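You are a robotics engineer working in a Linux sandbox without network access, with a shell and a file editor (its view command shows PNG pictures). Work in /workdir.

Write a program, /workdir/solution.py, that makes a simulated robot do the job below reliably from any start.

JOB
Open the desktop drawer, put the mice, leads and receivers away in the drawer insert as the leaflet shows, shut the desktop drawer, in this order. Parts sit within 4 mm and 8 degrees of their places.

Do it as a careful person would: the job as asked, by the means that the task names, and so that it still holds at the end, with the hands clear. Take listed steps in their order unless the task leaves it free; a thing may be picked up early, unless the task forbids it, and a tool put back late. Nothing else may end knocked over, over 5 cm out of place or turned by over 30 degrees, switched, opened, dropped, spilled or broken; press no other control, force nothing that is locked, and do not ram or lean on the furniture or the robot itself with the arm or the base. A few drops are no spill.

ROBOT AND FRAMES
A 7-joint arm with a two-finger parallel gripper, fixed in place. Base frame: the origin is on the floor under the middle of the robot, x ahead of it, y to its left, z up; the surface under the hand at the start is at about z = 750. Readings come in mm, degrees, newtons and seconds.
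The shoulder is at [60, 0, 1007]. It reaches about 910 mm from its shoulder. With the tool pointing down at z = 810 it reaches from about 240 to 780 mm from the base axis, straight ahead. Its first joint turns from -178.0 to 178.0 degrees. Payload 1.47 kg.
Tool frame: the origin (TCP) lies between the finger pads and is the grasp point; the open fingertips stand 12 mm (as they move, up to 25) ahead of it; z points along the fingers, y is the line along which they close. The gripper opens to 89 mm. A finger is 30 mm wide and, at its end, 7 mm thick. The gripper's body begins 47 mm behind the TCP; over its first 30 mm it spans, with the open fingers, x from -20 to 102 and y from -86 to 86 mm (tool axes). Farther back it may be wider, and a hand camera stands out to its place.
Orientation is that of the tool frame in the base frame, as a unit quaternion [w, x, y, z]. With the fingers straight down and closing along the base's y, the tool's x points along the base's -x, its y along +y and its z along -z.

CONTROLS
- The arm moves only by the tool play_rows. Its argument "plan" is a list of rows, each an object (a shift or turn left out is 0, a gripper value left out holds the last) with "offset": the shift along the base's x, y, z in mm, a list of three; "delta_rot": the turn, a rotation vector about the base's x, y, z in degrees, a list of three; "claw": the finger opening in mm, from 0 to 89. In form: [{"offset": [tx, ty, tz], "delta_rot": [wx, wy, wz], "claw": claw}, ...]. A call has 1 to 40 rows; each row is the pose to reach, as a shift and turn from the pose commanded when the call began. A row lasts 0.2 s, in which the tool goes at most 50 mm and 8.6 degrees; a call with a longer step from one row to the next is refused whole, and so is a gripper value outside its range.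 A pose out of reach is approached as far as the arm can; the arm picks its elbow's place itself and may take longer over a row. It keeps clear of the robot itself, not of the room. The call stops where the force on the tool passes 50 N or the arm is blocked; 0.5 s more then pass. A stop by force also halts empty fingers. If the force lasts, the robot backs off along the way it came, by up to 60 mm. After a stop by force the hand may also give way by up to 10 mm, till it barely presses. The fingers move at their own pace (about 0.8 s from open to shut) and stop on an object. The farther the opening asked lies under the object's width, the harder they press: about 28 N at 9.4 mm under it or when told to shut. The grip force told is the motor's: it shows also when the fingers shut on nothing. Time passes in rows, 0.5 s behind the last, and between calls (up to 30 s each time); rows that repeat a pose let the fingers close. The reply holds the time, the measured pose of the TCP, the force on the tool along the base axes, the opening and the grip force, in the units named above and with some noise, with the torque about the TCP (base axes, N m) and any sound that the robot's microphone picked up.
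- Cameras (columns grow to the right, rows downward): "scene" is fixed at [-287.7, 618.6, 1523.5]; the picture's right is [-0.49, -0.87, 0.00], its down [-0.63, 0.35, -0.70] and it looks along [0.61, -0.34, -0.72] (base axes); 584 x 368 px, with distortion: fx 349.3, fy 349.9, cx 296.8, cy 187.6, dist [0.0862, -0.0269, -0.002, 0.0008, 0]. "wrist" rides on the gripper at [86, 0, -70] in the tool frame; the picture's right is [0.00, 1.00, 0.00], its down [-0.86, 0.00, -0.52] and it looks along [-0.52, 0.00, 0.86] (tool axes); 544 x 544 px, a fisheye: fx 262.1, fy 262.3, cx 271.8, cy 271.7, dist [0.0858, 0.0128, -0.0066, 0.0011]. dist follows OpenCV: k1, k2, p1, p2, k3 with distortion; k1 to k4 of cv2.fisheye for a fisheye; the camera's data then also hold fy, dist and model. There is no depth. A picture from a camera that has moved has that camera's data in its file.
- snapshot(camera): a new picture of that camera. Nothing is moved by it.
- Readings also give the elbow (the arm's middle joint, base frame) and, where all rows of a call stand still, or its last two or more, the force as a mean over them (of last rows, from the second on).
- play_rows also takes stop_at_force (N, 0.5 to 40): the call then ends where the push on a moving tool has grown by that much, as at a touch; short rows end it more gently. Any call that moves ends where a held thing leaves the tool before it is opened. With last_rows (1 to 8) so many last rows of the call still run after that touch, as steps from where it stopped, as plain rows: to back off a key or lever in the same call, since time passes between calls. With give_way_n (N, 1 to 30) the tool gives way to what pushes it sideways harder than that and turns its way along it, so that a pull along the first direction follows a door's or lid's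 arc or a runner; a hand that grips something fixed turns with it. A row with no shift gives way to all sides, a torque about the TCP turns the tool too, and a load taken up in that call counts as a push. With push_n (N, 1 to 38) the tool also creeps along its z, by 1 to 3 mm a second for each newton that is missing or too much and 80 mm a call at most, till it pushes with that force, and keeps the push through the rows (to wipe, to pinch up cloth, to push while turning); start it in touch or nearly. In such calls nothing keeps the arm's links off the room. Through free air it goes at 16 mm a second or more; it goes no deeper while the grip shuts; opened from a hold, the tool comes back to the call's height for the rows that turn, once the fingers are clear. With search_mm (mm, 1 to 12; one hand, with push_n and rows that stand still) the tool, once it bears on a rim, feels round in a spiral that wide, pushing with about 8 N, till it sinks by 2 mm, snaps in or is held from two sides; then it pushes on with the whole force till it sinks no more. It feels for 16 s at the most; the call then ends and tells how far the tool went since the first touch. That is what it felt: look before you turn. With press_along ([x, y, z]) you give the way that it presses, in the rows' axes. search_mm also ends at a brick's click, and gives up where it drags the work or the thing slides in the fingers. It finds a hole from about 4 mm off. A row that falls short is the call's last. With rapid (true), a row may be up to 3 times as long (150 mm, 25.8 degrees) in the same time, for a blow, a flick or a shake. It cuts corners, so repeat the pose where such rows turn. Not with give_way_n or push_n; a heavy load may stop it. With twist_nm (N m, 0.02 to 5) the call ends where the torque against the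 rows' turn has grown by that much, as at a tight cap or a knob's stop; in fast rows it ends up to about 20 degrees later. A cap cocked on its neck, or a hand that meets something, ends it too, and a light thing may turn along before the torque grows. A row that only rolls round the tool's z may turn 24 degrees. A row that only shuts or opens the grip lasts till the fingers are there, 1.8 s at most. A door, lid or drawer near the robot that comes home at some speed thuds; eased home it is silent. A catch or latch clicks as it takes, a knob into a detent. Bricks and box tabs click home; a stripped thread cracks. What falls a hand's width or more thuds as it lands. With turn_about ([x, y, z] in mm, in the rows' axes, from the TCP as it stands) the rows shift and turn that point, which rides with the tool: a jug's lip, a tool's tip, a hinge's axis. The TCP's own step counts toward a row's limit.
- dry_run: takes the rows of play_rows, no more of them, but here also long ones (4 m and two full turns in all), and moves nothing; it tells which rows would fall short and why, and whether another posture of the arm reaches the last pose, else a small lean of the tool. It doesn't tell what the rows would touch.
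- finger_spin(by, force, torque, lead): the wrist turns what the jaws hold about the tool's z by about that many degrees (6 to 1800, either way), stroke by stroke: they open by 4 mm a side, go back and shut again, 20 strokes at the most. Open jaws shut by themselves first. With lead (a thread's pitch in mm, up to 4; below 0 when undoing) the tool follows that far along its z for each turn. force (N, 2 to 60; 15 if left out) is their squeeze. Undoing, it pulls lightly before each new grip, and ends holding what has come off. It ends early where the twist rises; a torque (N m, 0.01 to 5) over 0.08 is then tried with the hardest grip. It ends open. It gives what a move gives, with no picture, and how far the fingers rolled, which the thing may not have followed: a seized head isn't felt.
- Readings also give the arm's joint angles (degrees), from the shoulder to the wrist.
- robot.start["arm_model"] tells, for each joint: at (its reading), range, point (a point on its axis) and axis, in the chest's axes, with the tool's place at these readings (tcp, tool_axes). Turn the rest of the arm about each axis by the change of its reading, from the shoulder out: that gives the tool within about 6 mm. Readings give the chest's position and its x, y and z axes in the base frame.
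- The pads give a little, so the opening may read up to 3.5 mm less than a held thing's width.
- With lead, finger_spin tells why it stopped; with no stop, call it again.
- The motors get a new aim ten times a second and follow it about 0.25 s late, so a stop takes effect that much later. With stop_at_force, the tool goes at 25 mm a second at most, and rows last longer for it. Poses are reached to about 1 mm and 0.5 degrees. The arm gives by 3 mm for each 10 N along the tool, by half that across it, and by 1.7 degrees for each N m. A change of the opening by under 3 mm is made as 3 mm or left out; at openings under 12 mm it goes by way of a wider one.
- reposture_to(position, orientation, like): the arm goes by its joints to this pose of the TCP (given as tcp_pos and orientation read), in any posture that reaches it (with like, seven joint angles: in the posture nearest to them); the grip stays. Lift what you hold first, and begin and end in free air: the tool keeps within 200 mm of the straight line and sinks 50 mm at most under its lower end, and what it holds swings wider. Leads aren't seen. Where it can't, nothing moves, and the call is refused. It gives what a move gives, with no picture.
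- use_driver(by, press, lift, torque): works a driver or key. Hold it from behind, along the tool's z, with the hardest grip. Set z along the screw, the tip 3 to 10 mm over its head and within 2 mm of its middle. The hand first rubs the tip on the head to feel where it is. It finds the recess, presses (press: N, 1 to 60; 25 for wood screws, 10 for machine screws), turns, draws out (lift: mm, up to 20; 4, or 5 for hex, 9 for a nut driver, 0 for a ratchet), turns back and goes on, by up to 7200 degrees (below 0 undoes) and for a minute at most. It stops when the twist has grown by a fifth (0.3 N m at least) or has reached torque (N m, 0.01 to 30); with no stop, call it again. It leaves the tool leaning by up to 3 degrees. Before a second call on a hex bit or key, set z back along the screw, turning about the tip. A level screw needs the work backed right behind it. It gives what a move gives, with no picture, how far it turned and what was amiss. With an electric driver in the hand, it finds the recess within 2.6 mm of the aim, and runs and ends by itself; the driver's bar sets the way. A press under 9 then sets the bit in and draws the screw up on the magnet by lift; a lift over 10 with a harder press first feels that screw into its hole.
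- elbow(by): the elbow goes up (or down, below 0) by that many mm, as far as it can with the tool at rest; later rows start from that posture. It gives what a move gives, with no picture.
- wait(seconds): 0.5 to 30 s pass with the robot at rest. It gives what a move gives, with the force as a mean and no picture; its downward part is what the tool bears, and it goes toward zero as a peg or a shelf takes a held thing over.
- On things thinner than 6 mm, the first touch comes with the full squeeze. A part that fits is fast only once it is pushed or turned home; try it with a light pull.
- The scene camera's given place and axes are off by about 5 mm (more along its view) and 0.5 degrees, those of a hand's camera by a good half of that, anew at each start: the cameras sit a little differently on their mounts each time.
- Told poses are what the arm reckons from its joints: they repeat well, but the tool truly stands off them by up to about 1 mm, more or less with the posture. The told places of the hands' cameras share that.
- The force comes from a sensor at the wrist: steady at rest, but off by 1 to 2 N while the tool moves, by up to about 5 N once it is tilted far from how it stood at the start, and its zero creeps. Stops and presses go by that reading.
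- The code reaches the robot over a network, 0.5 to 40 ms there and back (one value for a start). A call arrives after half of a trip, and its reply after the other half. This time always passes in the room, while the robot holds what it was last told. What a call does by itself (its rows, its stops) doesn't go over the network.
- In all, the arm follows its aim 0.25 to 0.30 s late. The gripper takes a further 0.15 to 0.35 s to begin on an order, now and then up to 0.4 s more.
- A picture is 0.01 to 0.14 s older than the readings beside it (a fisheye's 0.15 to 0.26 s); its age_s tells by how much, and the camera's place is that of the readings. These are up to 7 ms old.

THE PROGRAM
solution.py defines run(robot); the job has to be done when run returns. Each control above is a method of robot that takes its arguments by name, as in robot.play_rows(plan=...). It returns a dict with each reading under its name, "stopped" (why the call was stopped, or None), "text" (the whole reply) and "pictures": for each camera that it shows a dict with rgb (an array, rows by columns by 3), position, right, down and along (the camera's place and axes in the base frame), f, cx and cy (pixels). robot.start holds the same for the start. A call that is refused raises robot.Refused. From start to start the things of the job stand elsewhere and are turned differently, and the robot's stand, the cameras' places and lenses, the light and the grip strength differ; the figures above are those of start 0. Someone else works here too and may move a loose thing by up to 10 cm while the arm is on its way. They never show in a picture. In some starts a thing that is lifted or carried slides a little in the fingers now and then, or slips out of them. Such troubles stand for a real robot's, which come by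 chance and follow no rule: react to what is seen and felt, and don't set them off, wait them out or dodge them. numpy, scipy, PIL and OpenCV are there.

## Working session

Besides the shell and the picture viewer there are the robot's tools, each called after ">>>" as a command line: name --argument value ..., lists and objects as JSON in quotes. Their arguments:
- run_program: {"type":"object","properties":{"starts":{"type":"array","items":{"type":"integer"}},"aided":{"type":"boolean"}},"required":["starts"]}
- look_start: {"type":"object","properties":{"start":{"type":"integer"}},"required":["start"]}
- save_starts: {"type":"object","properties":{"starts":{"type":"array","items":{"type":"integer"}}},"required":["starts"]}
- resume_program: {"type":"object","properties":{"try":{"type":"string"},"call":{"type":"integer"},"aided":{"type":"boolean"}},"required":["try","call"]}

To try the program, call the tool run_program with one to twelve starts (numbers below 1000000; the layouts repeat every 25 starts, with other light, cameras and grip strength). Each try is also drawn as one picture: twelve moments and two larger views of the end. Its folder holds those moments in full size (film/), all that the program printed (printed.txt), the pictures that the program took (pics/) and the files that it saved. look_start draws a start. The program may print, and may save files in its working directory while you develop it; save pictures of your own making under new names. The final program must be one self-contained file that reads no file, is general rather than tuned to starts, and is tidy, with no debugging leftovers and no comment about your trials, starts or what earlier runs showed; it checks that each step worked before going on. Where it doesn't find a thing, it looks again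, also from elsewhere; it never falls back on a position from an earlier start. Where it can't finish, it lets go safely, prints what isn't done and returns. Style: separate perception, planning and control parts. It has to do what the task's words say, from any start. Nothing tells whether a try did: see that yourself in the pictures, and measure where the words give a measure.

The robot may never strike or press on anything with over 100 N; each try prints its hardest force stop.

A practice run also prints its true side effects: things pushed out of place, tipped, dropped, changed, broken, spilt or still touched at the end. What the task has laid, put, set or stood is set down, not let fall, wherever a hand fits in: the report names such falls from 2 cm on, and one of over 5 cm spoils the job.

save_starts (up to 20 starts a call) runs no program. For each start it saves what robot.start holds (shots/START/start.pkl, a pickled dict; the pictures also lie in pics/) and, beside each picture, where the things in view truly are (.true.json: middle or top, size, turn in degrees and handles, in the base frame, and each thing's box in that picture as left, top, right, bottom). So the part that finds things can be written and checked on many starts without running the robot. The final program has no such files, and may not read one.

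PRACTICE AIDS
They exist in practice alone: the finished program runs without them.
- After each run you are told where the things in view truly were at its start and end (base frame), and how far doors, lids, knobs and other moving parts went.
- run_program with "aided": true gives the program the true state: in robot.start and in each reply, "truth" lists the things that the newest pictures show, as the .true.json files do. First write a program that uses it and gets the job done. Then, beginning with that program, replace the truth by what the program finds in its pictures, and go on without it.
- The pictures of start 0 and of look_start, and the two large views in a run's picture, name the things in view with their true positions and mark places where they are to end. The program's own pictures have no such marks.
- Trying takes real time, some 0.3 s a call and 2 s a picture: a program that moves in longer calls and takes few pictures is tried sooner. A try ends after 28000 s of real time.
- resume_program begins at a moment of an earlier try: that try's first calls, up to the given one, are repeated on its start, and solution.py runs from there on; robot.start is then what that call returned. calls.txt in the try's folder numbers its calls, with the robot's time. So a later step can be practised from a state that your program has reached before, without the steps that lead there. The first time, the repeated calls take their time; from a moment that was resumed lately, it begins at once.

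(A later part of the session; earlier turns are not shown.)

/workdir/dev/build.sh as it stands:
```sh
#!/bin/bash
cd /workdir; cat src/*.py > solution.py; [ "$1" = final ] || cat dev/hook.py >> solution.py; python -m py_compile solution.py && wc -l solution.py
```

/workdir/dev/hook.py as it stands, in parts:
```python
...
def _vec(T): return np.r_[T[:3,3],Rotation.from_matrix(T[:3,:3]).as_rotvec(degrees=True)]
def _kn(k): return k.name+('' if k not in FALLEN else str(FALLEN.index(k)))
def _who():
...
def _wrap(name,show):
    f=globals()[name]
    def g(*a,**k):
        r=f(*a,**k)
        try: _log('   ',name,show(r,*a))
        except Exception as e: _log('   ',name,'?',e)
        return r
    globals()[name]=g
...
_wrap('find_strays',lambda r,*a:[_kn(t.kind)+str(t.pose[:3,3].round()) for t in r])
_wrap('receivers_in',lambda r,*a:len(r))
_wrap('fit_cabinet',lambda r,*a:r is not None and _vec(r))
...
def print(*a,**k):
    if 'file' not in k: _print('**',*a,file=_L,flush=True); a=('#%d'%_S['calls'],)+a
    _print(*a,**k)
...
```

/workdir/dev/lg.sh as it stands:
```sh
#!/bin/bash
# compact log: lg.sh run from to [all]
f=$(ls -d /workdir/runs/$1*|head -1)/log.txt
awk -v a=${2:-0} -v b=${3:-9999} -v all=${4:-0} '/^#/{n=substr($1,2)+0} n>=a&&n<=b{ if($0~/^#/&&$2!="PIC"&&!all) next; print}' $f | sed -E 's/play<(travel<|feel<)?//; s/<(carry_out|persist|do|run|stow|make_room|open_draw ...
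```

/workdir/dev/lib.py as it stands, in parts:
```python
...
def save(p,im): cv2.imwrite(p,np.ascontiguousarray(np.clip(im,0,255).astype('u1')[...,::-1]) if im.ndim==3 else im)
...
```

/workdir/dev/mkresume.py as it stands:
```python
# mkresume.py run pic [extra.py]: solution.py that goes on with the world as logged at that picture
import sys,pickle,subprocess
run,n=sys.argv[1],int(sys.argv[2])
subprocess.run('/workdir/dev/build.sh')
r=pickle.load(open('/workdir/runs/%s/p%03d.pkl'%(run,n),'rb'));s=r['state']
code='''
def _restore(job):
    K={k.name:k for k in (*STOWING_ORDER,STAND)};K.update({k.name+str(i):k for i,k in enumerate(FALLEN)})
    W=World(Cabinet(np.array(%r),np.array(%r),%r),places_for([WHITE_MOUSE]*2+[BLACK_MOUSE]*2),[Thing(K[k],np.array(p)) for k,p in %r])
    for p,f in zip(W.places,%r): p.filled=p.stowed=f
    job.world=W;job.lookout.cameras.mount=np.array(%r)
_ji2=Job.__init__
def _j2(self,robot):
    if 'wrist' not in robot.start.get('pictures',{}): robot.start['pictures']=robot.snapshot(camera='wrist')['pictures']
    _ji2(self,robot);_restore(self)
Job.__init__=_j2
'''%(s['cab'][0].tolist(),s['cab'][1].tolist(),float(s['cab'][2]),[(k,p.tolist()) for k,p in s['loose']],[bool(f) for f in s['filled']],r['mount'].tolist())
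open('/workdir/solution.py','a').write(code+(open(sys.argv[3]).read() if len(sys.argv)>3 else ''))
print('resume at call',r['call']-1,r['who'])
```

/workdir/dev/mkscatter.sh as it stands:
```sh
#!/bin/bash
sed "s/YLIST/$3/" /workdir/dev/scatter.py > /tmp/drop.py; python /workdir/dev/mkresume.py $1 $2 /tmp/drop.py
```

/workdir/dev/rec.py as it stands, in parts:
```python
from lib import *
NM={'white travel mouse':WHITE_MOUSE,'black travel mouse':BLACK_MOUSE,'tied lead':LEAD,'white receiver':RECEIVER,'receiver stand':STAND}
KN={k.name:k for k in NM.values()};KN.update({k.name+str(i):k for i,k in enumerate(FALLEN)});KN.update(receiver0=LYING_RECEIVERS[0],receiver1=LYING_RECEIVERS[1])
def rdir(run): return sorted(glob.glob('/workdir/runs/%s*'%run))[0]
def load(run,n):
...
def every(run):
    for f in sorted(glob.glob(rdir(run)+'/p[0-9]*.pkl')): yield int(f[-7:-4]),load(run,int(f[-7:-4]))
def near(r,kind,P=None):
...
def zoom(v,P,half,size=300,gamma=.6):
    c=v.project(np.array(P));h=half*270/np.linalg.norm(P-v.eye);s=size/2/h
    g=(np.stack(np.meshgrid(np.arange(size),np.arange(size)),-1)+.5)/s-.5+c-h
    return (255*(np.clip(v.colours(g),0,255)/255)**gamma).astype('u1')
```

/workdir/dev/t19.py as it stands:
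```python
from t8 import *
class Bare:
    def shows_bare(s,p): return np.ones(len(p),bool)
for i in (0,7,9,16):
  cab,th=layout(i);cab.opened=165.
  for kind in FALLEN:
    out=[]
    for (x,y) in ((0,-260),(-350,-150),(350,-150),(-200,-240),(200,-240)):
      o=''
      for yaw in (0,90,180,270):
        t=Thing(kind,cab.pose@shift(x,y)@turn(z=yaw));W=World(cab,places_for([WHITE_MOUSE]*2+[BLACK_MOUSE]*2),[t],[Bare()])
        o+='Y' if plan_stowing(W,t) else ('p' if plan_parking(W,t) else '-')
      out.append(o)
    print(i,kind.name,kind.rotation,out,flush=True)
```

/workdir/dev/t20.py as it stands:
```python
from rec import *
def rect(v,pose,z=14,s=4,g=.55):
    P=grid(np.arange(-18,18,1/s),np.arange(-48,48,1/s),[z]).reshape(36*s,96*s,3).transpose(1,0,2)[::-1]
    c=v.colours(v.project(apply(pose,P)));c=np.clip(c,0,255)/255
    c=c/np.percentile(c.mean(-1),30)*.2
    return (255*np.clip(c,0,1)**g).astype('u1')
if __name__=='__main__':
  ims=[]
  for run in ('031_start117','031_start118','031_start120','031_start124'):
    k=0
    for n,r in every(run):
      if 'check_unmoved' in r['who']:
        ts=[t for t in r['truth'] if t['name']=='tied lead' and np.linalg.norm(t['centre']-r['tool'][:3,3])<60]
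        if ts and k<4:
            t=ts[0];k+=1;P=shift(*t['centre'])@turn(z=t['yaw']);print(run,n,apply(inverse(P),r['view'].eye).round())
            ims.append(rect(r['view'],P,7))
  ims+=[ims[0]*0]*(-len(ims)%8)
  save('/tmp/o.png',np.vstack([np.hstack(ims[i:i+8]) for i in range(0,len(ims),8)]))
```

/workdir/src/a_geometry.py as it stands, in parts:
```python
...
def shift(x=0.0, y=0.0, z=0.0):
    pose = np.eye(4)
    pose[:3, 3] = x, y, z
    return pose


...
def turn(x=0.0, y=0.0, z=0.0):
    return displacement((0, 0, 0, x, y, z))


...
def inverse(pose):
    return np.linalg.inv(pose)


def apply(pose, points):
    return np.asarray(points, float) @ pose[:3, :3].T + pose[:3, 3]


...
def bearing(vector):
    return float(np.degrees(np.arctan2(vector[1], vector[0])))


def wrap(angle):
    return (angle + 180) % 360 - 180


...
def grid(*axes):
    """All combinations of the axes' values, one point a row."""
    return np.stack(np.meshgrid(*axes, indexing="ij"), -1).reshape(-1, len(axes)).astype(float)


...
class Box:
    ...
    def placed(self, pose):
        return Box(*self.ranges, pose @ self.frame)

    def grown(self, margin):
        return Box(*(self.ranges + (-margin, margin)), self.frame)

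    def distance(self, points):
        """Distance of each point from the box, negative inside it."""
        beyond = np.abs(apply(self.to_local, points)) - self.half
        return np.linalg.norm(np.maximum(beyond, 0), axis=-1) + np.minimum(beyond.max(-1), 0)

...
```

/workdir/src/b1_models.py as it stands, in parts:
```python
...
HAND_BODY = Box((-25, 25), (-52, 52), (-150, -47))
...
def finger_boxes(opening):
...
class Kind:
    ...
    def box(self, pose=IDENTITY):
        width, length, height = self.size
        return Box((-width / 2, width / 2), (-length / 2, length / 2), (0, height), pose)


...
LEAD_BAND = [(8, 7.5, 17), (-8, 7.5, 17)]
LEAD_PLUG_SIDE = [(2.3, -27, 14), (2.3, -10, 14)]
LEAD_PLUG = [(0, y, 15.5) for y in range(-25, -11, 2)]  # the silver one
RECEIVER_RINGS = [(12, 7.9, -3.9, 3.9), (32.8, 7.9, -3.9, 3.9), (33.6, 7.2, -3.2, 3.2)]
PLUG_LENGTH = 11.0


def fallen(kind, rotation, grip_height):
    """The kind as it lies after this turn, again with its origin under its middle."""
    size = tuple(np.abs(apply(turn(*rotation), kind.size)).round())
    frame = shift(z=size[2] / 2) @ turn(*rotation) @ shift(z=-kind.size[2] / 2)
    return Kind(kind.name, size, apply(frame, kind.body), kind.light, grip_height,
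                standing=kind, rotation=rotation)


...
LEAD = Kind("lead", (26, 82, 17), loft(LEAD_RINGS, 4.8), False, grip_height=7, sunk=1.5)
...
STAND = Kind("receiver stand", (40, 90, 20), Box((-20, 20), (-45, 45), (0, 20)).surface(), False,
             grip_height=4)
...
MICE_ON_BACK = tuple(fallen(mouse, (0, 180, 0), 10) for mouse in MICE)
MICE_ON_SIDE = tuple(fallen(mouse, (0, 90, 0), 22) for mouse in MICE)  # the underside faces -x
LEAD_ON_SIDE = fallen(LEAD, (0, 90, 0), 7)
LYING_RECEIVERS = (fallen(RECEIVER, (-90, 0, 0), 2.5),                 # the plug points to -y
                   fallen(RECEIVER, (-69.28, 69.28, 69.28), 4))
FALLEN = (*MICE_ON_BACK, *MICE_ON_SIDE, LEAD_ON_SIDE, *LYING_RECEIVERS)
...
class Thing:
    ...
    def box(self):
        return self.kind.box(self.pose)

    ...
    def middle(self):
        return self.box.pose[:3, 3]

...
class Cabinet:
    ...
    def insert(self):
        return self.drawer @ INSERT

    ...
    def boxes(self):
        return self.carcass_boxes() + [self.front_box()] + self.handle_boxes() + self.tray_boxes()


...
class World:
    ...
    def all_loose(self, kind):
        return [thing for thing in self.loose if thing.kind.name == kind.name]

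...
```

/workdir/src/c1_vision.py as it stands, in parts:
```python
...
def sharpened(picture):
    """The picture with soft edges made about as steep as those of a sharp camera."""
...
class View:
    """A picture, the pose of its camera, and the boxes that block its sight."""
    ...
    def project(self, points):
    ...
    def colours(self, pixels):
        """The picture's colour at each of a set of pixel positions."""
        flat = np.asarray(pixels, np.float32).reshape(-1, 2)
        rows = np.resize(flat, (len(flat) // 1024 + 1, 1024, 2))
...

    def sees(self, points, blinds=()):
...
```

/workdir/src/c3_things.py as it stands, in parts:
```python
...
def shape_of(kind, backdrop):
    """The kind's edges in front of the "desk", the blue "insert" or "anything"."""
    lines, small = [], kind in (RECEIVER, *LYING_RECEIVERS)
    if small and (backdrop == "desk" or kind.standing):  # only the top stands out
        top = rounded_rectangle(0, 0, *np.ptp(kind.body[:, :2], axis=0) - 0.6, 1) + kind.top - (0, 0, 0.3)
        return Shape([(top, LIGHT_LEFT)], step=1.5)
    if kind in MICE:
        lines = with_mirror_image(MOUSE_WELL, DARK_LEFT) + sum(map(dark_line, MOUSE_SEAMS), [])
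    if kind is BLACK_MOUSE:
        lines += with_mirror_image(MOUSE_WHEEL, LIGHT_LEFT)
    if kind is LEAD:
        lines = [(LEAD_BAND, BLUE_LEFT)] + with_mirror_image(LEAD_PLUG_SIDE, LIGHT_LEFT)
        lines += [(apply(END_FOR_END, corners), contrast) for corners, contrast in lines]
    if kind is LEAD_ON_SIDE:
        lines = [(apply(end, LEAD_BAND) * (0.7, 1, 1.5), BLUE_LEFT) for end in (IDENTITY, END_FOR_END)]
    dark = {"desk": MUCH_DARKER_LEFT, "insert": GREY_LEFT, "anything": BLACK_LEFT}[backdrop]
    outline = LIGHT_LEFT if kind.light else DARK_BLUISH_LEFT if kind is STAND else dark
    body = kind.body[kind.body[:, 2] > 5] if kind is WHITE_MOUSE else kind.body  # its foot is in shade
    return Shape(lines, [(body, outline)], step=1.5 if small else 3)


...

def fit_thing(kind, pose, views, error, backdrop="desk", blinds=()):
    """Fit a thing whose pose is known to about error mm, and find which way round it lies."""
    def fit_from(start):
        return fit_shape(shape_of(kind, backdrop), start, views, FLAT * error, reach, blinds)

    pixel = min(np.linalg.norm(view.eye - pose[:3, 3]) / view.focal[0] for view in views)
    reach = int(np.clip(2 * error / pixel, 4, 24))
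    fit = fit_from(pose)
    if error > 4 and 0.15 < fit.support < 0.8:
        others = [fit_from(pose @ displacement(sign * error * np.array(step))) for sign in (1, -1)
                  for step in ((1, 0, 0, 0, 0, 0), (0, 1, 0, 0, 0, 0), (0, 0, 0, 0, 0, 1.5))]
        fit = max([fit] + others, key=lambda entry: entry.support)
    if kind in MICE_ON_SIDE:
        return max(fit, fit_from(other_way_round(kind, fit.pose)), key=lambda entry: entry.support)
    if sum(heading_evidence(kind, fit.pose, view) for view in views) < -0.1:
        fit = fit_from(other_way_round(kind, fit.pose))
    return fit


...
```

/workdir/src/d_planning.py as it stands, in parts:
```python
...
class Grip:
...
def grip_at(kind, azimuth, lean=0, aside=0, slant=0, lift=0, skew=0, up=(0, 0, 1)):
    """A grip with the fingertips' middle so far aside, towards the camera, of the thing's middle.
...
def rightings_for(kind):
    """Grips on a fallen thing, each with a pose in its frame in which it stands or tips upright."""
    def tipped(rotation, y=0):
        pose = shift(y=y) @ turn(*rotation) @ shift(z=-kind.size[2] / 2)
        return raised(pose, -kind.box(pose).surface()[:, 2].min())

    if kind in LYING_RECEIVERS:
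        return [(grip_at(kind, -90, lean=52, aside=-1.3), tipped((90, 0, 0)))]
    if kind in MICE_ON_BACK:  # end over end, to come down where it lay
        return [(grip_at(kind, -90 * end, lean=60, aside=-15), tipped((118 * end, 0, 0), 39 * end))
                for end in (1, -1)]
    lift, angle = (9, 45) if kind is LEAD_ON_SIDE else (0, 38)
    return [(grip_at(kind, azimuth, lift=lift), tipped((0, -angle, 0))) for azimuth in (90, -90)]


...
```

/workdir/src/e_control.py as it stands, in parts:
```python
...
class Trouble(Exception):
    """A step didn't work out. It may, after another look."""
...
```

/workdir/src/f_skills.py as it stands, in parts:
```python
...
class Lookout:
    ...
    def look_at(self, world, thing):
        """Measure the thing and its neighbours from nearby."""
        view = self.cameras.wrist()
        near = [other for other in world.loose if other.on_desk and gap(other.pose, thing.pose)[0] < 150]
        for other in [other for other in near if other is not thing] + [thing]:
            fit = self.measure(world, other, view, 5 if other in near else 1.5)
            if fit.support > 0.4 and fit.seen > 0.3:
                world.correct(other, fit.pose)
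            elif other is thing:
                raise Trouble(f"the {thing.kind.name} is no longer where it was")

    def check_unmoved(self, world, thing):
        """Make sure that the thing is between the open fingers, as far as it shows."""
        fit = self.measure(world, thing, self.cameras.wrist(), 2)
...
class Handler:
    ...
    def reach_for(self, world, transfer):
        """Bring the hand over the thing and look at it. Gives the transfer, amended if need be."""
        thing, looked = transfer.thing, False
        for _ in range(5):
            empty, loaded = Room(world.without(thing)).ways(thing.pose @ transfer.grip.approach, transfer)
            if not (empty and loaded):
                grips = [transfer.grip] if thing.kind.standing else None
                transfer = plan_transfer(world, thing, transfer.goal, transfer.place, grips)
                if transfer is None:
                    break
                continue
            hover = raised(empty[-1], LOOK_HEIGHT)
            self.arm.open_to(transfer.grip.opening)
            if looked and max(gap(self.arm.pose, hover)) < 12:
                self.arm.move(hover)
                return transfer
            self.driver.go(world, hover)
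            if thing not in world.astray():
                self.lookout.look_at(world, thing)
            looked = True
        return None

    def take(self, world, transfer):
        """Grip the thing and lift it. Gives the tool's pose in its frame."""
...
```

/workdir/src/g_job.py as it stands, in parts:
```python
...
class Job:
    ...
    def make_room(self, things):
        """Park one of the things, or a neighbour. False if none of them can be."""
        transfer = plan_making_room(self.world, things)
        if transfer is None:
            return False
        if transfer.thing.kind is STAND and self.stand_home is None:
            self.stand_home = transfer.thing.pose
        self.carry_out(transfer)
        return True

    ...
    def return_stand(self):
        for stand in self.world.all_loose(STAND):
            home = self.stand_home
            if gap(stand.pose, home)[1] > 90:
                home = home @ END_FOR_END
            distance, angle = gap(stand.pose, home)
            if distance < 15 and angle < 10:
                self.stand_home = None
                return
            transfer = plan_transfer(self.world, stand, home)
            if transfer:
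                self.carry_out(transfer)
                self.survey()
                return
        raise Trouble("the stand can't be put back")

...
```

View /tmp/o.png

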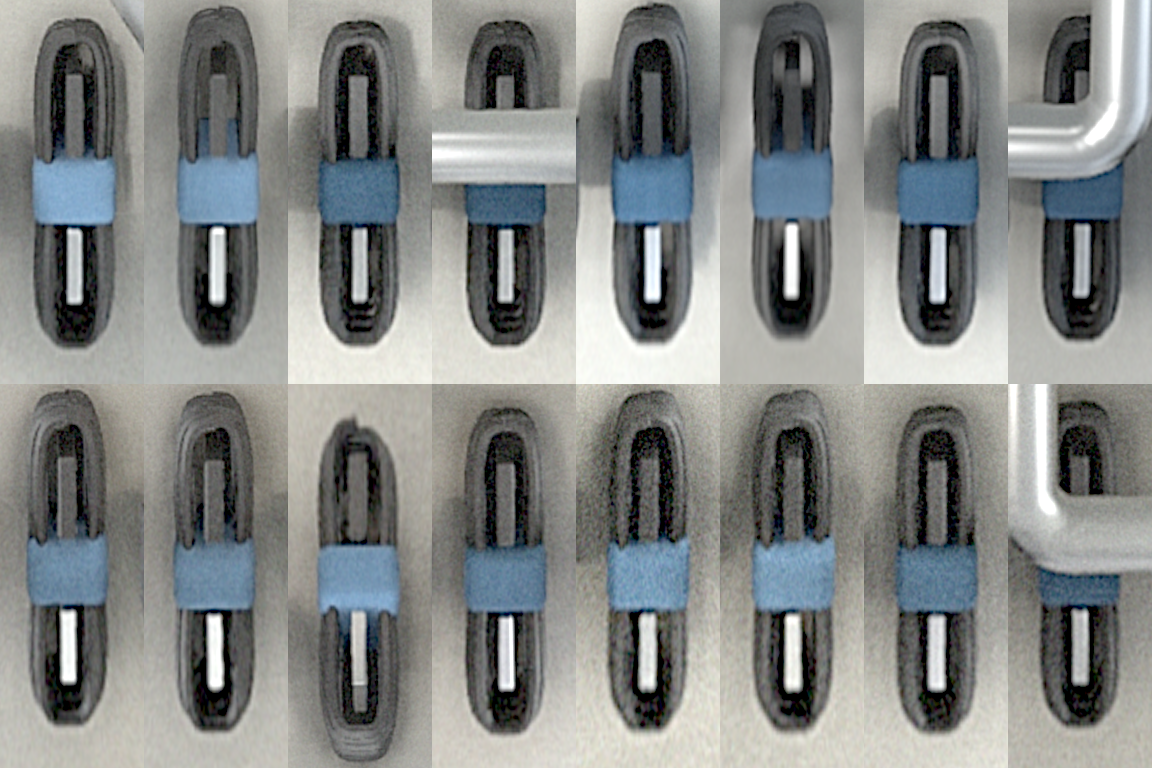

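```bash
cd /workdir/dev && cat > t21.py <<'E'
from t20 import *
ims=[]
for run,n in (('031_start121',81),('031_start121',82),('031_start118',36),('031_start118',37),('031_start120',44),('031_start120',45),('031_start124',33),('031_start117',41)):
    r=load(run,n)
    ts=[t for t in r['truth'] if t['name']=='tied lead'];t=min(ts,key=lambda t:np.linalg.norm(t['centre']-r['tool'][:3,3]))
    P=shift(*t['centre'][:2],750)@turn(z=t['yaw']+(180 if t['tilt']>170 else 0))
    f=fit_thing(LEAD,P,[r['view']],2);P=f.pose
    print(run,n,r['who'][:20],apply(inverse(P),r['view'].eye).round(),t['tilt'],f.support)
    ims.append(rect(r['view'],P,14,s=8,g=.6))
ims=[ims[i] for i in (0,2,4,6,1,3,5,7)]
save('/tmp/o.png',np.hstack(ims[:4]));save('/tmp/o2.png',np.hstack(ims[4:]))
E
python t21.py
```

```text
031_start121 81 wrist<look_at<reach_ [  2.  68. 167.] 180 0.763393425941879
031_start121 82 wrist<check_unmoved< [ -0.  67. 113.] 180 0.6729784108651489
031_start118 36 wrist<look_at<reach_ [  5.  65. 168.] 0 0.7741085322365735
031_start118 37 wrist<check_unmoved< [  1.  65. 114.] 0 0.7523332889171476
031_start120 44 wrist<look_at<reach_ [ -2.  66. 170.] 0 0.7550609983964728
031_start120 45 wrist<check_unmoved< [ -2.  66. 115.] 0 0.7439712471944729
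031_start124 33 wrist<look_at<reach_ [  2.  65. 169.] 0 0.7666433037060231
031_start117 41 wrist<look_at<reach_ [  0.  67. 171.] 0 0.7559468277790347
```

View /tmp/o.png

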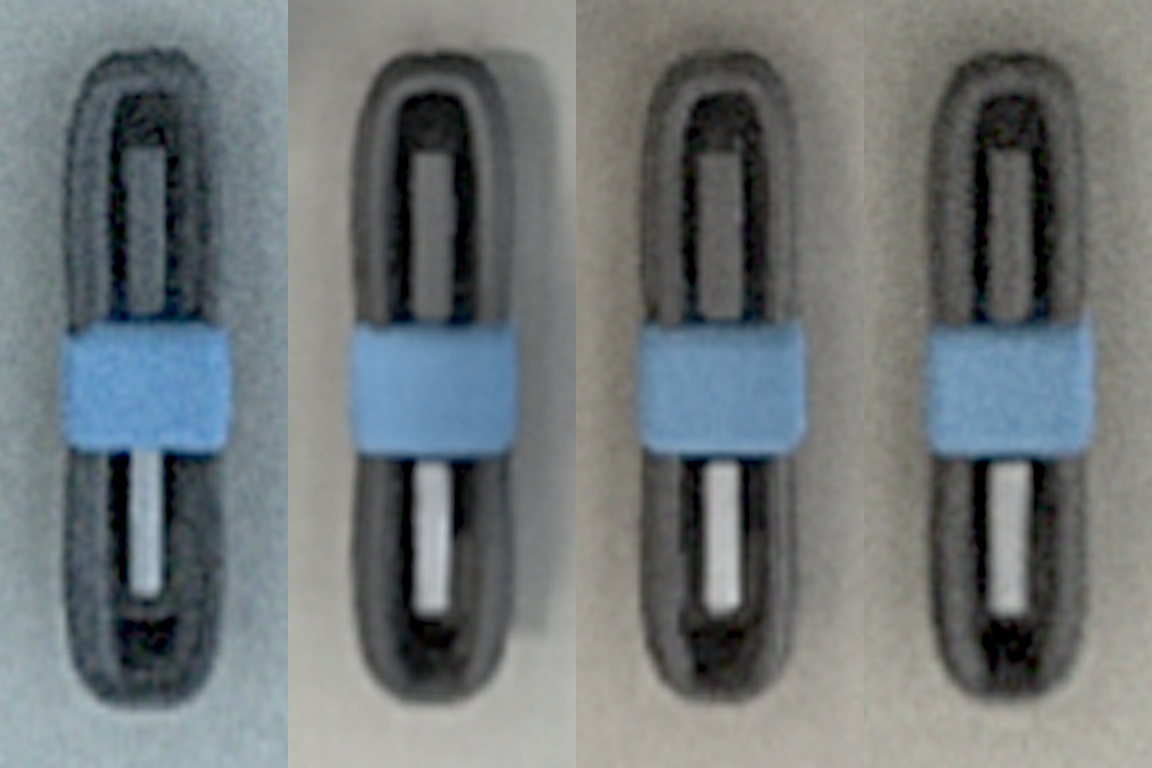

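View /tmp/o2.png

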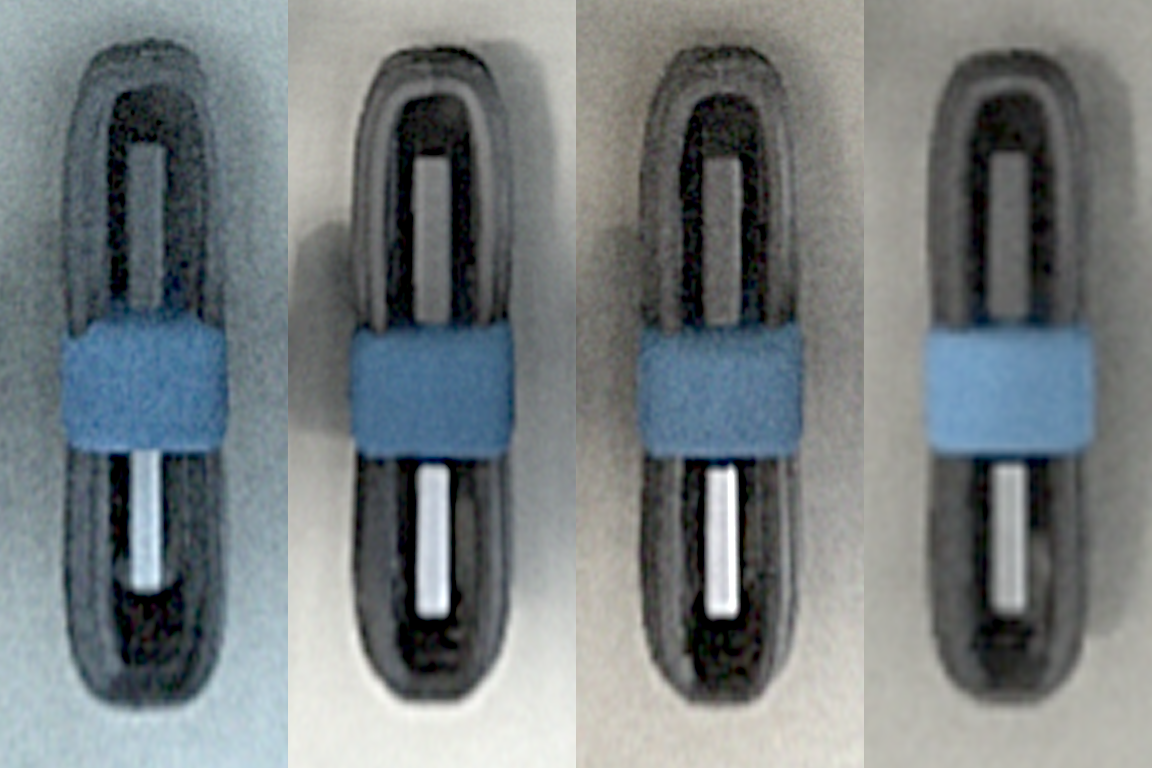

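```bash
cd /workdir/dev && cat > t22.py <<'E'
from rec import *
def meas(pose,view):
    eye=apply(inverse(pose),view.eye);side=np.sign(eye[1])
    def edge(y,z,xs,value):
        ys=y-side*np.arange(-5,5.01,.1)
        c=view.colours(view.project(apply(pose,grid(xs,ys,[z])))).reshape(len(xs),-1,3).mean(0)
        return ys[ndimage.gaussian_filter1d(value(c),5,order=1).argmin()]
    band=edge(-8*side,17,np.r_[-7:-3.9:1,4:7.1:1],lambda c:c[:,2]-c[:,0])
    y0=-28 if side>0 else -9.5
    x=eye[0]*0
    plug=edge(y0,13,(-1,0,1),lambda c:c[:,0])
    return eye,band,plug
if __name__=='__main__':
  rows=[]
  for d in sorted(glob.glob('/workdir/runs/03[01]*')):
    run=os.path.basename(d)
    for f in sorted(glob.glob(d+'/p[0-9]*.pkl')):
      r=pickle.load(open(f,'rb'))
      if 'check_unmoved' in r['who'] or 'look_at' in r['who']:
        ts=[t for t in r['truth'] if t['name']=='tied lead' and np.linalg.norm((t['centre']-r['tool'][:3,3])[:2])<30 and abs(t['tilt']-90)>80]
        if not ts: continue
        r['picture']=sharpened(r['picture']);t=ts[0]
        hand=[b.grown(1).placed(r['tool']) for b in (*finger_boxes(r['opening']),HAND_BODY)]
        v=View(r['picture'],r['tool']@r['mount'],hand);cab=Cabinet(*r['state']['cab'])
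        P=shift(*t['centre'][:2],750)@turn(z=t['yaw']+(180 if t['tilt']>170 else 0))
        P=fit_thing(LEAD,P,[v],2,'desk',cab.boxes()[:-1]).pose
        eye,b,p=meas(P,v);vis=v.sees(apply(P,grid([0],(-32,-20,-8,0,8,12),[15])),cab.boxes()[:-1]).all()
        rows.append((run,int(f[-7:-4]),eye,b,p,t['tilt'],vis))
  pickle.dump(rows,open('/tmp/rows.pkl','wb'))
E
python t22.py; python - <<'E'
import pickle,numpy as np
R=pickle.load(open('/tmp/rows.pkl','rb'))
R=[r for r in R if r[6] and abs(r[2][1])>2*abs(r[2][0])]
import itertools
key=lambda r:(r[5]>90,int(round(r[2][1]/20)),int(round(r[2][2]/30)))
for k,g in itertools.groupby(sorted(R,key=key),key):
    g=list(g);d=np.array([r[4]-r[3] for r in g])
    print(k,len(g),np.mean([r[2] for r in g],0).round(),'band %.2f'%np.mean([r[3] for r in g]),'diff %.2f sd %.2f [%.1f %.1f]'%(d.mean(),d.std(),d.min(),d.max()))
E
```

```text
(False, -4, 3) 12 [ -1. -85.  99.] band 6.58 diff -12.47 sd 0.22 [-12.7 -12.0]
(False, -4, 4) 1 [ -0. -88. 105.] band 6.50 diff -12.70 sd 0.00 [-12.7 -12.7]
(False, -4, 5) 13 [ -1. -85. 155.] band 7.26 diff -14.17 sd 0.20 [-14.6 -13.8]
(False, -3, 4) 2 [  0. -68. 118.] band 7.00 diff -13.90 sd 0.20 [-14.1 -13.7]
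(False, -3, 6) 2 [ -1. -67. 173.] band 7.40 diff -15.00 sd 0.20 [-15.2 -14.8]
(False, 2, 4) 1 [  1.  40. 125.] band -7.30 diff -21.80 sd 0.00 [-21.8 -21.8]
(False, 2, 6) 1 [  4.  39. 180.] band -7.60 diff -20.70 sd 0.00 [-20.7 -20.7]
(False, 3, 4) 20 [  1.  64. 118.] band -7.05 diff -22.80 sd 0.30 [-23.3 -22.1]
(False, 3, 6) 26 [  0.  66. 173.] band -7.39 diff -21.60 sd 0.20 [-22.0 -21.0]
(False, 4, 3) 13 [ -1.  84. 100.] band -6.80 diff -24.42 sd 0.27 [-24.8 -23.9]
(False, 4, 4) 2 [ -2.  85. 105.] band -6.95 diff -24.20 sd 0.20 [-24.4 -24.0]
(False, 4, 5) 15 [ -1.  84. 156.] band -7.26 diff -22.59 sd 0.26 [-23.0 -21.9]
(True, 3, 4) 1 [ -0.  67. 113.] band -6.30 diff -20.40 sd 0.00 [-20.4 -20.4]
(True, 3, 6) 1 [  2.  68. 167.] band -6.90 diff -20.10 sd 0.00 [-20.1 -20.1]
```

```bash
cd /workdir/dev && ./lg.sh 031_start123 228 240 1 | sed -E 's/ j \[.*\] / /' | cut -c1-130; ./lg.sh 031_start123 264 273 1 | sed -E 's/ j \[.*\] / /' | cut -c1-130;./lg.sh 031_start123 300 318 1 | sed -E 's/ j \[.*\] / /' | cut -c1-130; python - <<'E'
from rec import *
prev=None;ims=[]
for n,r in every('031_start123'):
    if n<46 or n>73: continue
    C=inverse(r['world'].cabinet.pose)
    L=[(t['name'][-5:],apply(C,t['centre']).round().tolist(),round(wrap(t['yaw']-bearing(r['world'].cabinet.pose[:3,0]))),t['tilt']) for t in r['truth'] or [] if 'receiver' in t['name']]
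    if L!=prev and L: print(n,r['who'][:30],L);prev=L
    P=np.array([185,310,775.])
    if r['view'].sees(P[None])[0] and n>48: ims.append(cv2.putText(zoom(r['view'],P,60,230).copy(),str(n),(3,15),0,.5,(255,0,0)))
ims=ims[:15];ims+=[ims[0]*0]*(-len(ims)%5)
save('/tmp/o.png',np.vstack([np.hstack(ims[i:i+5]) for i in range(0,len(ims),5)]))
E
```

```text
#228 t430 follow_route<go<reach_for 15 [215.4 303.3 875.5] e[0.1 -0.6 -0.1] w 30.0 g 0.1 F [-0.1, -0.2, -0.6] 
#229 t431 move<follow_route<go<reach_for 5 [215.4 303.8 857.3] e[0.1 -0.1 -0.7] w 30.0 g 0.1 F [-0.1, 0.1, -0.4] 
#230 PIC 48 look_at<reach_for_next
 fit receiver stand 0.84 seen 1.00 change [0.2 0.6 0.1] err [0.1 0.2 0. 0. 0. -0.1]
 fit receiver 0.94 seen 1.00 change [0.1 -0.3 0.3] err [-0.4 0.5 0.5 0. 0. 0.3]
#231 t433 move<reach_for 5 [214.7 304.9 858.5] e[-0.1 0.3 0.5] w 30.0 g 0.0 F [-0.1, -0.1, -0.5] 
#232 t436 take_next 12 [214.9 304.5 803.1] e[0.1 -0.1 0.1] w 30.0 g 0.0 F [-0.1, 0.2, -0.4] 
#233 t437 shut_on<take_next 3 [214.9 304.5 803. ] e[0.1 -0.1 -0. ] w 16.3 g 27.8 F [-0.3, 0.0, -0.4] 
#234 t439 creep<take 3 [214.1 304.8 818.1] e[-0.7 0.2 0.1] w 16.0 g 28.1 F [-0.2, 0.0, -0.1] 
#235 t440 move<take 5 [214.7 305. 848.2] e[-0.1 0.4 0.2] w 16.0 g 28.0 F [-0.3, 0.1, -0.4] 
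#236 t442 follow_route<go<put_into 18 [274.8 285.5 892.7] e[-308.3 96.4 -0.3] w 4.0 g 0.0 F [0.0, 0.5, -0.3] stopped in row 8: the
#237 t444 open_to<free_hand 3 [275.4 285.2 892.6] e[0.6 -0.3 -0.1] w 14.1 g 0.1 F [-0.1, 0.4, -0.6] 
** Looking again, as the thing slipped out of the fingers.
#238 t447 follow_route<go<views_from<check_drawer 14 [349.9 405.4 939.9] e[0.2 0. -0.1] w 14.1 g 0.2 F [-0.2, 0.2, -0.1] 
#239 t449 open_to<views_from<check_drawer<survey<survey 3 [349.9 405.3 940. ] e[0.2 -0.1 0. ] w 88.7 g 0.0 F [-0.2, 0.3, -0.3] 
#240 PIC 49 views_from<check_drawer<survey<survey
#264 PIC 57 views_from<survey<survey
 find_things ['receiver stand[195. 311.]']
 receivers_in 1
 find_strays []
 find_strays []
 find_things []
== TRANSFER receiver [-183.9 -315.2 -155.6] -> [198. -119.5 180. ] place az-90 lean0 cost 3.7
#265 t518 open_to<reach_for_next 3 [733.5 53.9 970.3] e[0.1 0. 0.2] w 30.0 g 0.0 F [-0.3, 0.1, -0.3] 
#266 t522 follow_route<go<reach_for 19 [173.8 318.8 903. ] e[-0.2 0.1 0. ] w 30.0 g 0.0 F [-0.3, 0.0, -0.1] 
#267 t524 move<follow_route<go<reach_for 5 [174. 318.3 857.9] e[-0. -0.4 -0.1] w 30.0 g 0.2 F [-0.4, 0.2, -0.1] 
#268 PIC 58 look_at<reach_for_next
 fit receiver stand 0.78 seen 1.00 change [0.1 0.9 -0. ] err [0.5 0. 0. 0. 0. -0.3]
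 fit receiver 0.92 seen 1.00 change [-0.1 -0.6 0.7] err [0.6 -0.2 0.5 0. 0. 0.4]
#269 t526 move<reach_for 5 [173.4 319.6 858. ] e[-0.1 -0. 0. ] w 30.0 g 0.1 F [-0.3, -0.3, -0.4] 
#270 t529 take_next 12 [174.2 319.7 808.2] e[0.7 0.1 5.2] w 30.0 g 0.2 F [-0.1, 0.1, 0.7] TOUCH 12
#271 t530 open_to<free_hand 3 [173.4 319.2 808.3] e[-0.8 -0.5 0.1] w 40.1 g 0.1 F [-0.3, 0.0, -0.2] 
#272 t533 creep<free_hand 11 [173.1 319.3 862.7] e[-0.9 -0.3 -0.5] w 40.1 g 0.1 F [-0.3, 0.2, -0.5] 
** Looking again, as the hand has met something.
#273 t537 follow_route<go<views_from<check_drawer 15 [349.2 405.8 940.2] e[-0.5 0.4 0.2] w 40.1 g 0.1 F [-0.3, 0.1, -0.3] 
#300 PIC 67 views_from<survey<survey
 find_things ['receiver stand[195. 311.]']
 receivers_in 1
 find_strays ['receiver6[178. 308. 770.]']
== TRANSFER receiver6 [-173.9 -319.7 113.9] -> [-340. -320. 0.] desk az90 lean0 cost 9.4
#301 t609 open_to<reach_for<rescue 3 [733.3 54.2 969.9] e[0. 0.4 -0.1] w 31.2 g 0.1 F [0.4, 0.4, 0.0] 
#302 t610 keep_elbow_up<go<reach_for 0 [733.7 54. 969.9] e[0.4 0.1 -0. ] w 31.2 g 0.0 F [0.0, -0.1, 0.1] 
#303 t614 follow_route<go<reach_for 19 [178. 308.5 899.3] e[0. 0.1 0.5] w 31.2 g 0.1 F [-0.1, 0.3, -0.3] 
#304 t616 move<follow_route<go<reach_for 5 [177.6 308.3 853.7] e[-0.4 -0.1 -0.1] w 31.2 g 0.0 F [-0.6, -0.3, -0.3] 
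#305 t618 move<reach_for 5 [178.8 308.7 853.9] e[0.8 0.3 0.1] w 31.2 g 0.0 F [-0.5, 0.2, -0.3] 
#306 t621 take 12 [178.1 308.8 798.5] e[0.1 0.4 -0.3] w 31.2 g 0.1 F [-0.1, 0.3, -0.2] 
#307 t627 shut_on<take<rescue 3 [178.2 308.8 798.6] e[0.2 0.3 -0.1] w 16.0 g 27.9 F [0.0, 0.5, -0.3] 
#308 t628 creep<take 4 [178. 308.4 814.1] e[0. -0. 0.3] w 16.0 g 28.5 F [-0.1, 0.2, -0.6] 
#309 t630 move<take 5 [177.7 307.9 844. ] e[-0.3 -0.5 0.2] w 16.0 g 27.8 F [-0.3, -0.1, -0.5] 
#310 t633 follow_route<go<put_on_desk 15 [59.3 424.8 843.9] e[-0.4 -0.3 0.1] w 16.0 g 27.9 F [-0.2, 0.2, -0.6] 
#311 t635 move<follow_route<go<put_on_desk 5 [59.6 425.1 823.6] e[-0.1 0. -0.2] w 16.0 g 27.6 F [0.0, 0.2, -0.2] 
#312 t637 put_on_desk 7 [59.6 425. 790.8] e[-0.1 -0.1 0. ] w 16.0 g 27.5 F [-0.3, 0.0, -0.4] 
#313 t638 put_on_desk 19 [60.2 425.2 789.6] e[0.5 0.1 25.8] w 16.0 g 27.7 F [0.1, 0.2, -0.3] TOUCH 3
#314 t640 open_to<let_go<put_on_desk 3 [60.2 425.2 789.6] e[0. 0. 0.] w 31.5 g 0.1 F [0.0, 0.3, -0.7] 
#315 t641 move<let_go<put_on_desk 6 [59.8 425.3 844.8] e[-0.4 0.1 0.2] w 31.5 g 0.1 F [-0.4, 0.0, -0.6] 
#316 t642 keep_elbow_up<go<views_from<check_drawer<survey<survey 0 [59.9 425.3 844.5] e[-0.2 0.1 -0.1] w 31.5 g 0.0 F [-0.2, 0.1, 
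#317 t646 follow_route<go<views_from<check_drawer 16 [349.7 404.9 940. ] e[-0. -0.5 0. ] w 31.5 g 0.1 F [0.0, -0.1, -0.4] 
#318 t648 move<follow_route<go<views_from 5 [349.4 405.1 940. ] e[-0.3 -0.3 0. ] w 31.5 g 0.0 F [0.0, 0.2, -0.3] 
46 wrist<put_into<carry_out<carry [('eiver', [-184.0, -316.0, 25.0], 25, 0), ('eiver', [-143.0, -297.0, 25.0], 25, 0), ('stand', [-164.0, -306.0, 10.0], 25, 0)]
47 wrist<carry_out<carry_out<stow [('eiver', [-186.0, -315.0, 25.0], 25, 0), ('eiver', [-144.0, -297.0, 25.0], 25, 0), ('stand', [-165.0, -306.0, 10.0], 25, 0)]
49 wrist<views_from<check_drawer< [('eiver', [-186.0, -315.0, 25.0], 25, 0), ('eiver', [-175.0, -320.0, 28.0], 24, 90), ('stand', [-165.0, -306.0, 10.0], 25, 0)]
51 wrist<views_from<survey<survey [('eiver', [-186.0, -315.0, 25.0], 25, 0), ('eiver', [-175.0, -320.0, 28.0], 24, 90)]
52 wrist<views_from<survey<survey [('eiver', [-186.0, -315.0, 25.0], 25, 0), ('eiver', [-175.0, -320.0, 28.0], 24, 90), ('stand', [-165.0, -306.0, 10.0], 25, 0)]
57 wrist<views_from<survey<survey [('eiver', [-186.0, -315.0, 25.0], 25, 0), ('eiver', [-175.0, -320.0, 28.0], 24, 90)]
58 wrist<look_at<reach_for<carry_ [('eiver', [-186.0, -315.0, 25.0], 25, 0), ('eiver', [-175.0, -320.0, 28.0], 24, 90), ('stand', [-165.0, -306.0, 10.0], 25, 0)]
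59 wrist<views_from<check_drawer< [('eiver', [-186.0, -315.0, 25.0], 25, 0), ('eiver', [-175.0, -320.0, 28.0], -27, 90), ('stand', [-165.0, -306.0, 10.0], 25, 0)]
61 wrist<views_from<survey<survey [('eiver', [-186.0, -315.0, 25.0], 25, 0), ('eiver', [-175.0, -320.0, 28.0], -27, 90)]
62 wrist<views_from<survey<survey [('eiver', [-186.0, -315.0, 25.0], 25, 0), ('eiver', [-175.0, -320.0, 28.0], -27, 90), ('stand', [-165.0, -306.0, 10.0], 25, 0)]
67 wrist<views_from<survey<survey [('eiver', [-186.0, -315.0, 25.0], 25, 0), ('eiver', [-175.0, -320.0, 28.0], -27, 90)]
68 wrist<views_from<check_drawer< [('eiver', [-335.0, -307.0, 16.0], -89, 0), ('eiver', [-343.0, -311.0, 8.0], -89, 90), ('stand', [-165.0, -314.0, 10.0], 5, 0)]
70 wrist<views_from<survey<survey [('eiver', [-335.0, -307.0, 16.0], -89, 0), ('eiver', [-343.0, -311.0, 8.0], -89, 90)]
71 wrist<views_from<survey<survey [('eiver', [-335.0, -307.0, 16.0], -89, 0), ('eiver', [-343.0, -311.0, 8.0], -89, 90), ('stand', [-165.0, -314.0, 10.0], 5, 0)]
```

View /tmp/o.png

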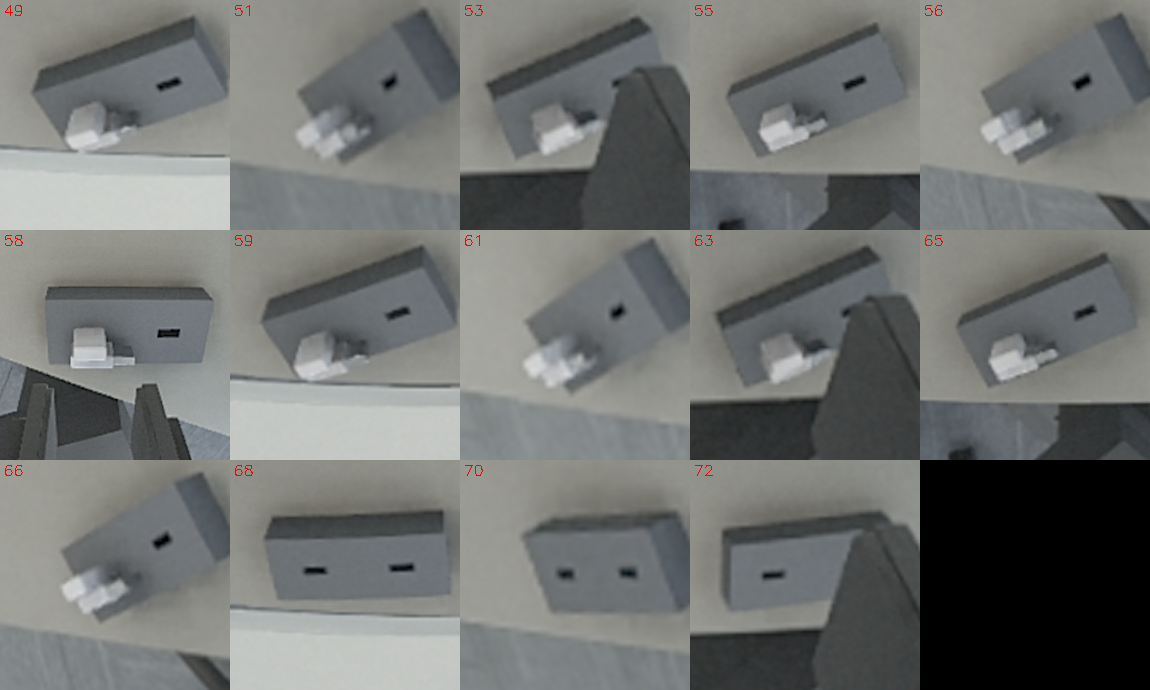

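```bash
cd /workdir && cat dev/ed.py && cp -r src dev/src_bak4 && python - <<'E'
import sys;sys.path.insert(0,'dev')
def sub(f,a,b):
    s=open('src/'+f).read();assert s.count(a)==1,(f,a,s.count(a));open('src/'+f,'w').write(s.replace(a,b))
sub('b1_models.py','''LEAD_PLUG = [(0, y, 15.5) for y in range(-25, -11, 2)]  # the silver one
''','''LEAD_PLUG = [(0, y, 15.5) for y in range(-25, -11, 2)]  # the silver one
LEAD_PLUG_ENDS = (-27.3, -8.75)
LEAD_FACE = 16.0  # the height of the band's rim and of the plugs; upside down, the plugs lie 3 mm lower
''')
sub('b1_models.py','''LEAD_ON_SIDE = fallen(LEAD, (0, 90, 0), 7)
''','''LEAD_ON_SIDE = fallen(LEAD, (0, 90, 0), 7)
LEAD_ON_BACK = fallen(LEAD, (0, 180, 0), 3)  # passes for an upright one, but for a close look
''')
sub('c3_things.py','''    if kind is LEAD:
        lines = [(LEAD_BAND''','''    if kind in (LEAD, LEAD_ON_BACK):
        lines = [(LEAD_BAND''')
sub('c3_things.py','''def fit_thing(kind, pose, views, error''','''def plug_depth(pose, view, blinds):
    """How far a lead's silver plug lies under its band, as a close view from either end shows it."""
    eye_x, eye_y, eye_z = apply(inverse(pose), view.eye)
    side = np.sign(eye_y)

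    def shift_of_far_edge(y, across, weights):
        shifts = -side * np.arange(-5, 5, 0.1)
        colours = view.colours(view.project(apply(pose, grid(across, y + shifts, [LEAD_FACE]))))
        profile = (colours @ weights).reshape(len(across), -1).mean(0)
        return shifts[ndimage.gaussian_filter1d(profile, 5, order=1).argmin()]

    middle_line = apply(pose, grid([0], range(-32, 13, 4), [LEAD_FACE]))
    if abs(eye_y) < 25 + 3 * abs(eye_x) or not view.sees(middle_line, blinds).all():
        return 0.0
    end = LEAD_PLUG_ENDS[int(side < 0)]
    plug = shift_of_far_edge(end, (-1, 0, 1), (1, 0, 0))
    band = shift_of_far_edge(-7.9 * side, (-7, -6, -5, -4, 4, 5, 6, 7), (-1, 0, 1))
    return float((plug - band) * (eye_z - LEAD_FACE) / (eye_y - end))


def fit_thing(kind, pose, views, error''')
sub('f_skills.py','''                raise Trouble(f"the {thing.kind.name} is no longer where it was")
''','''                raise Trouble(f"the {thing.kind.name} is no longer where it was")
        if thing.kind is LEAD and plug_depth(thing.pose, view, world.cabinet.boxes()) > 1.7:
            thing.kind = LEAD_ON_BACK
''')
sub('f_skills.py','''        thing, looked = transfer.thing, False
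''','''        thing, kind, looked = transfer.thing, transfer.thing.kind, False
''')
sub('f_skills.py','''                self.lookout.look_at(world, thing)
            looked = True
''','''                self.lookout.look_at(world, thing)
            if thing.kind is not kind:
                break
            looked = True
''')
sub('f_skills.py','''grips = [transfer.grip] if thing.kind.standing else None''','''grips = [transfer.grip] if kind.standing else None''')
sub('d_planning.py','''    if kind in MICE_ON_BACK:  # end over end, to come down where it lay
        return [(grip_at(kind, -90 * end, lean=60, aside=-15), tipped((118 * end, 0, 0), 39 * end))
                for end in (1, -1)]
''','''    if kind in (*MICE_ON_BACK, LEAD_ON_BACK):  # end over end, to come down where it lay
        aside, ahead = (-30, 35) if kind is LEAD_ON_BACK else (-15, 39)
        return [(grip_at(kind, -90 * end, lean=60, aside=aside), tipped((118 * end, 0, 0), ahead * end))
                for end in (1, -1)]
''')
sub('g_job.py','''        if transfer.thing.kind is STAND and self.stand_home is None:
            self.stand_home = transfer.thing.pose
''','''        for stand in self.world.all_loose(STAND):
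            if self.stand_home is None and stand.box.distance(transfer.thing.middle) < 15:
                self.stand_home = stand.pose
''')
s=open('dev/hook.py').read()
s=s.replace("def _kn(k): return k.name+('' if k not in FALLEN else str(FALLEN.index(k)))","def _kn(k): return k.name+('' if not k.standing else str((*FALLEN,LEAD_ON_BACK).index(k)))")
s=s.replace("_wrap('receivers_in'","_wrap('plug_depth',lambda r,*a:'%.1f'%r)\n_wrap('find_tumbled',lambda r,*a:[_kn(t.kind)+str(t.middle.round()) for t in r])\n_wrap('receivers_in'")
open('dev/hook.py','w').write(s)
for f in ('dev/rec.py','dev/mkresume.py'):
    s=open(f).read().replace('enumerate(FALLEN)','enumerate((*FALLEN,LEAD_ON_BACK))');open(f,'w').write(s)
E
cd dev; sed -i 's/eye,b,p=meas(P,v);/eye,b,p=meas(P,v);p=plug_depth(P,v,cab.boxes());/' t22.py; python t22.py; python - <<'E'
import pickle,numpy as np,itertools
R=pickle.load(open('/tmp/rows.pkl','rb'))
print(len(R),sum(r[4]==0 for r in R));R=[r for r in R if r[4]!=0]
key=lambda r:(r[5]>90,int(round(r[2][1]/20)),int(round(r[2][2]/30)))
for k,g in itertools.groupby(sorted(R,key=key),key):
    g=list(g);d=np.array([r[4] for r in g])
    print(k,len(g),np.mean([r[2] for r in g],0).round(),'depth %.2f sd %.2f [%.1f %.1f]'%(d.mean(),d.std(),d.min(),d.max()))
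E
cd ..; sed -i 's/for i in (0,7,9,16)/for i in (0,)/; s/for kind in FALLEN/for kind in (LEAD_ON_BACK,)/' dev/t19.py; time python dev/t19.py
```

```text
def sub(p,a,b):
    p='/workdir/src/'+p; s=open(p).read(); assert s.count(a)>=1,(p,a); open(p,'w').write(s.replace(a,b,1))
def between(p,a,b,new):
    p='/workdir/src/'+p; s=open(p).read(); i=s.index(a); j=s.index(b,i) if b else len(s); open(p,'w').write(s[:i]+new+s[j:])
121 28
(False, -4, 3) 12 [ -1. -85.  99.] depth -0.35 sd 0.17 [-0.7 -0.1]
(False, -4, 4) 1 [ -0. -88. 105.] depth -0.23 sd 0.00 [-0.2 -0.2]
(False, -4, 5) 13 [ -1. -85. 155.] depth -0.28 sd 0.20 [-0.6 0.2]
(False, -3, 4) 2 [  0. -68. 118.] depth -0.52 sd 0.17 [-0.7 -0.3]
(False, -3, 6) 2 [ -1. -67. 173.] depth 0.00 sd 0.54 [-0.5 0.5]
(False, 2, 6) 1 [  4.  39. 180.] depth 0.49 sd 0.00 [0.5 0.5]
(False, 3, 4) 14 [ -0.  63. 119.] depth -0.05 sd 0.16 [-0.3 0.2]
(False, 3, 6) 22 [ -1.  65. 173.] depth 0.16 sd 0.27 [-0.4 0.5]
(False, 4, 3) 10 [ -1.  84. 100.] depth -0.01 sd 0.18 [-0.3 0.3]
(False, 4, 4) 2 [ -2.  85. 105.] depth 0.03 sd 0.28 [-0.2 0.3]
(False, 4, 5) 12 [ -1.  84. 156.] depth -0.25 sd 0.36 [-0.9 0.6]
(True, 3, 4) 1 [ -0.  67. 113.] depth 2.76 sd 0.00 [2.8 2.8]
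(True, 3, 6) 1 [  2.  68. 167.] depth 2.69 sd 0.00 [2.7 2.7]
0 lead (0, 180, 0) ['pYpY', 'pppp', 'pppp', 'pYpY', 'pYpY']
real	0m16.243s
user	0m16.384s
sys	0m0.048s
```

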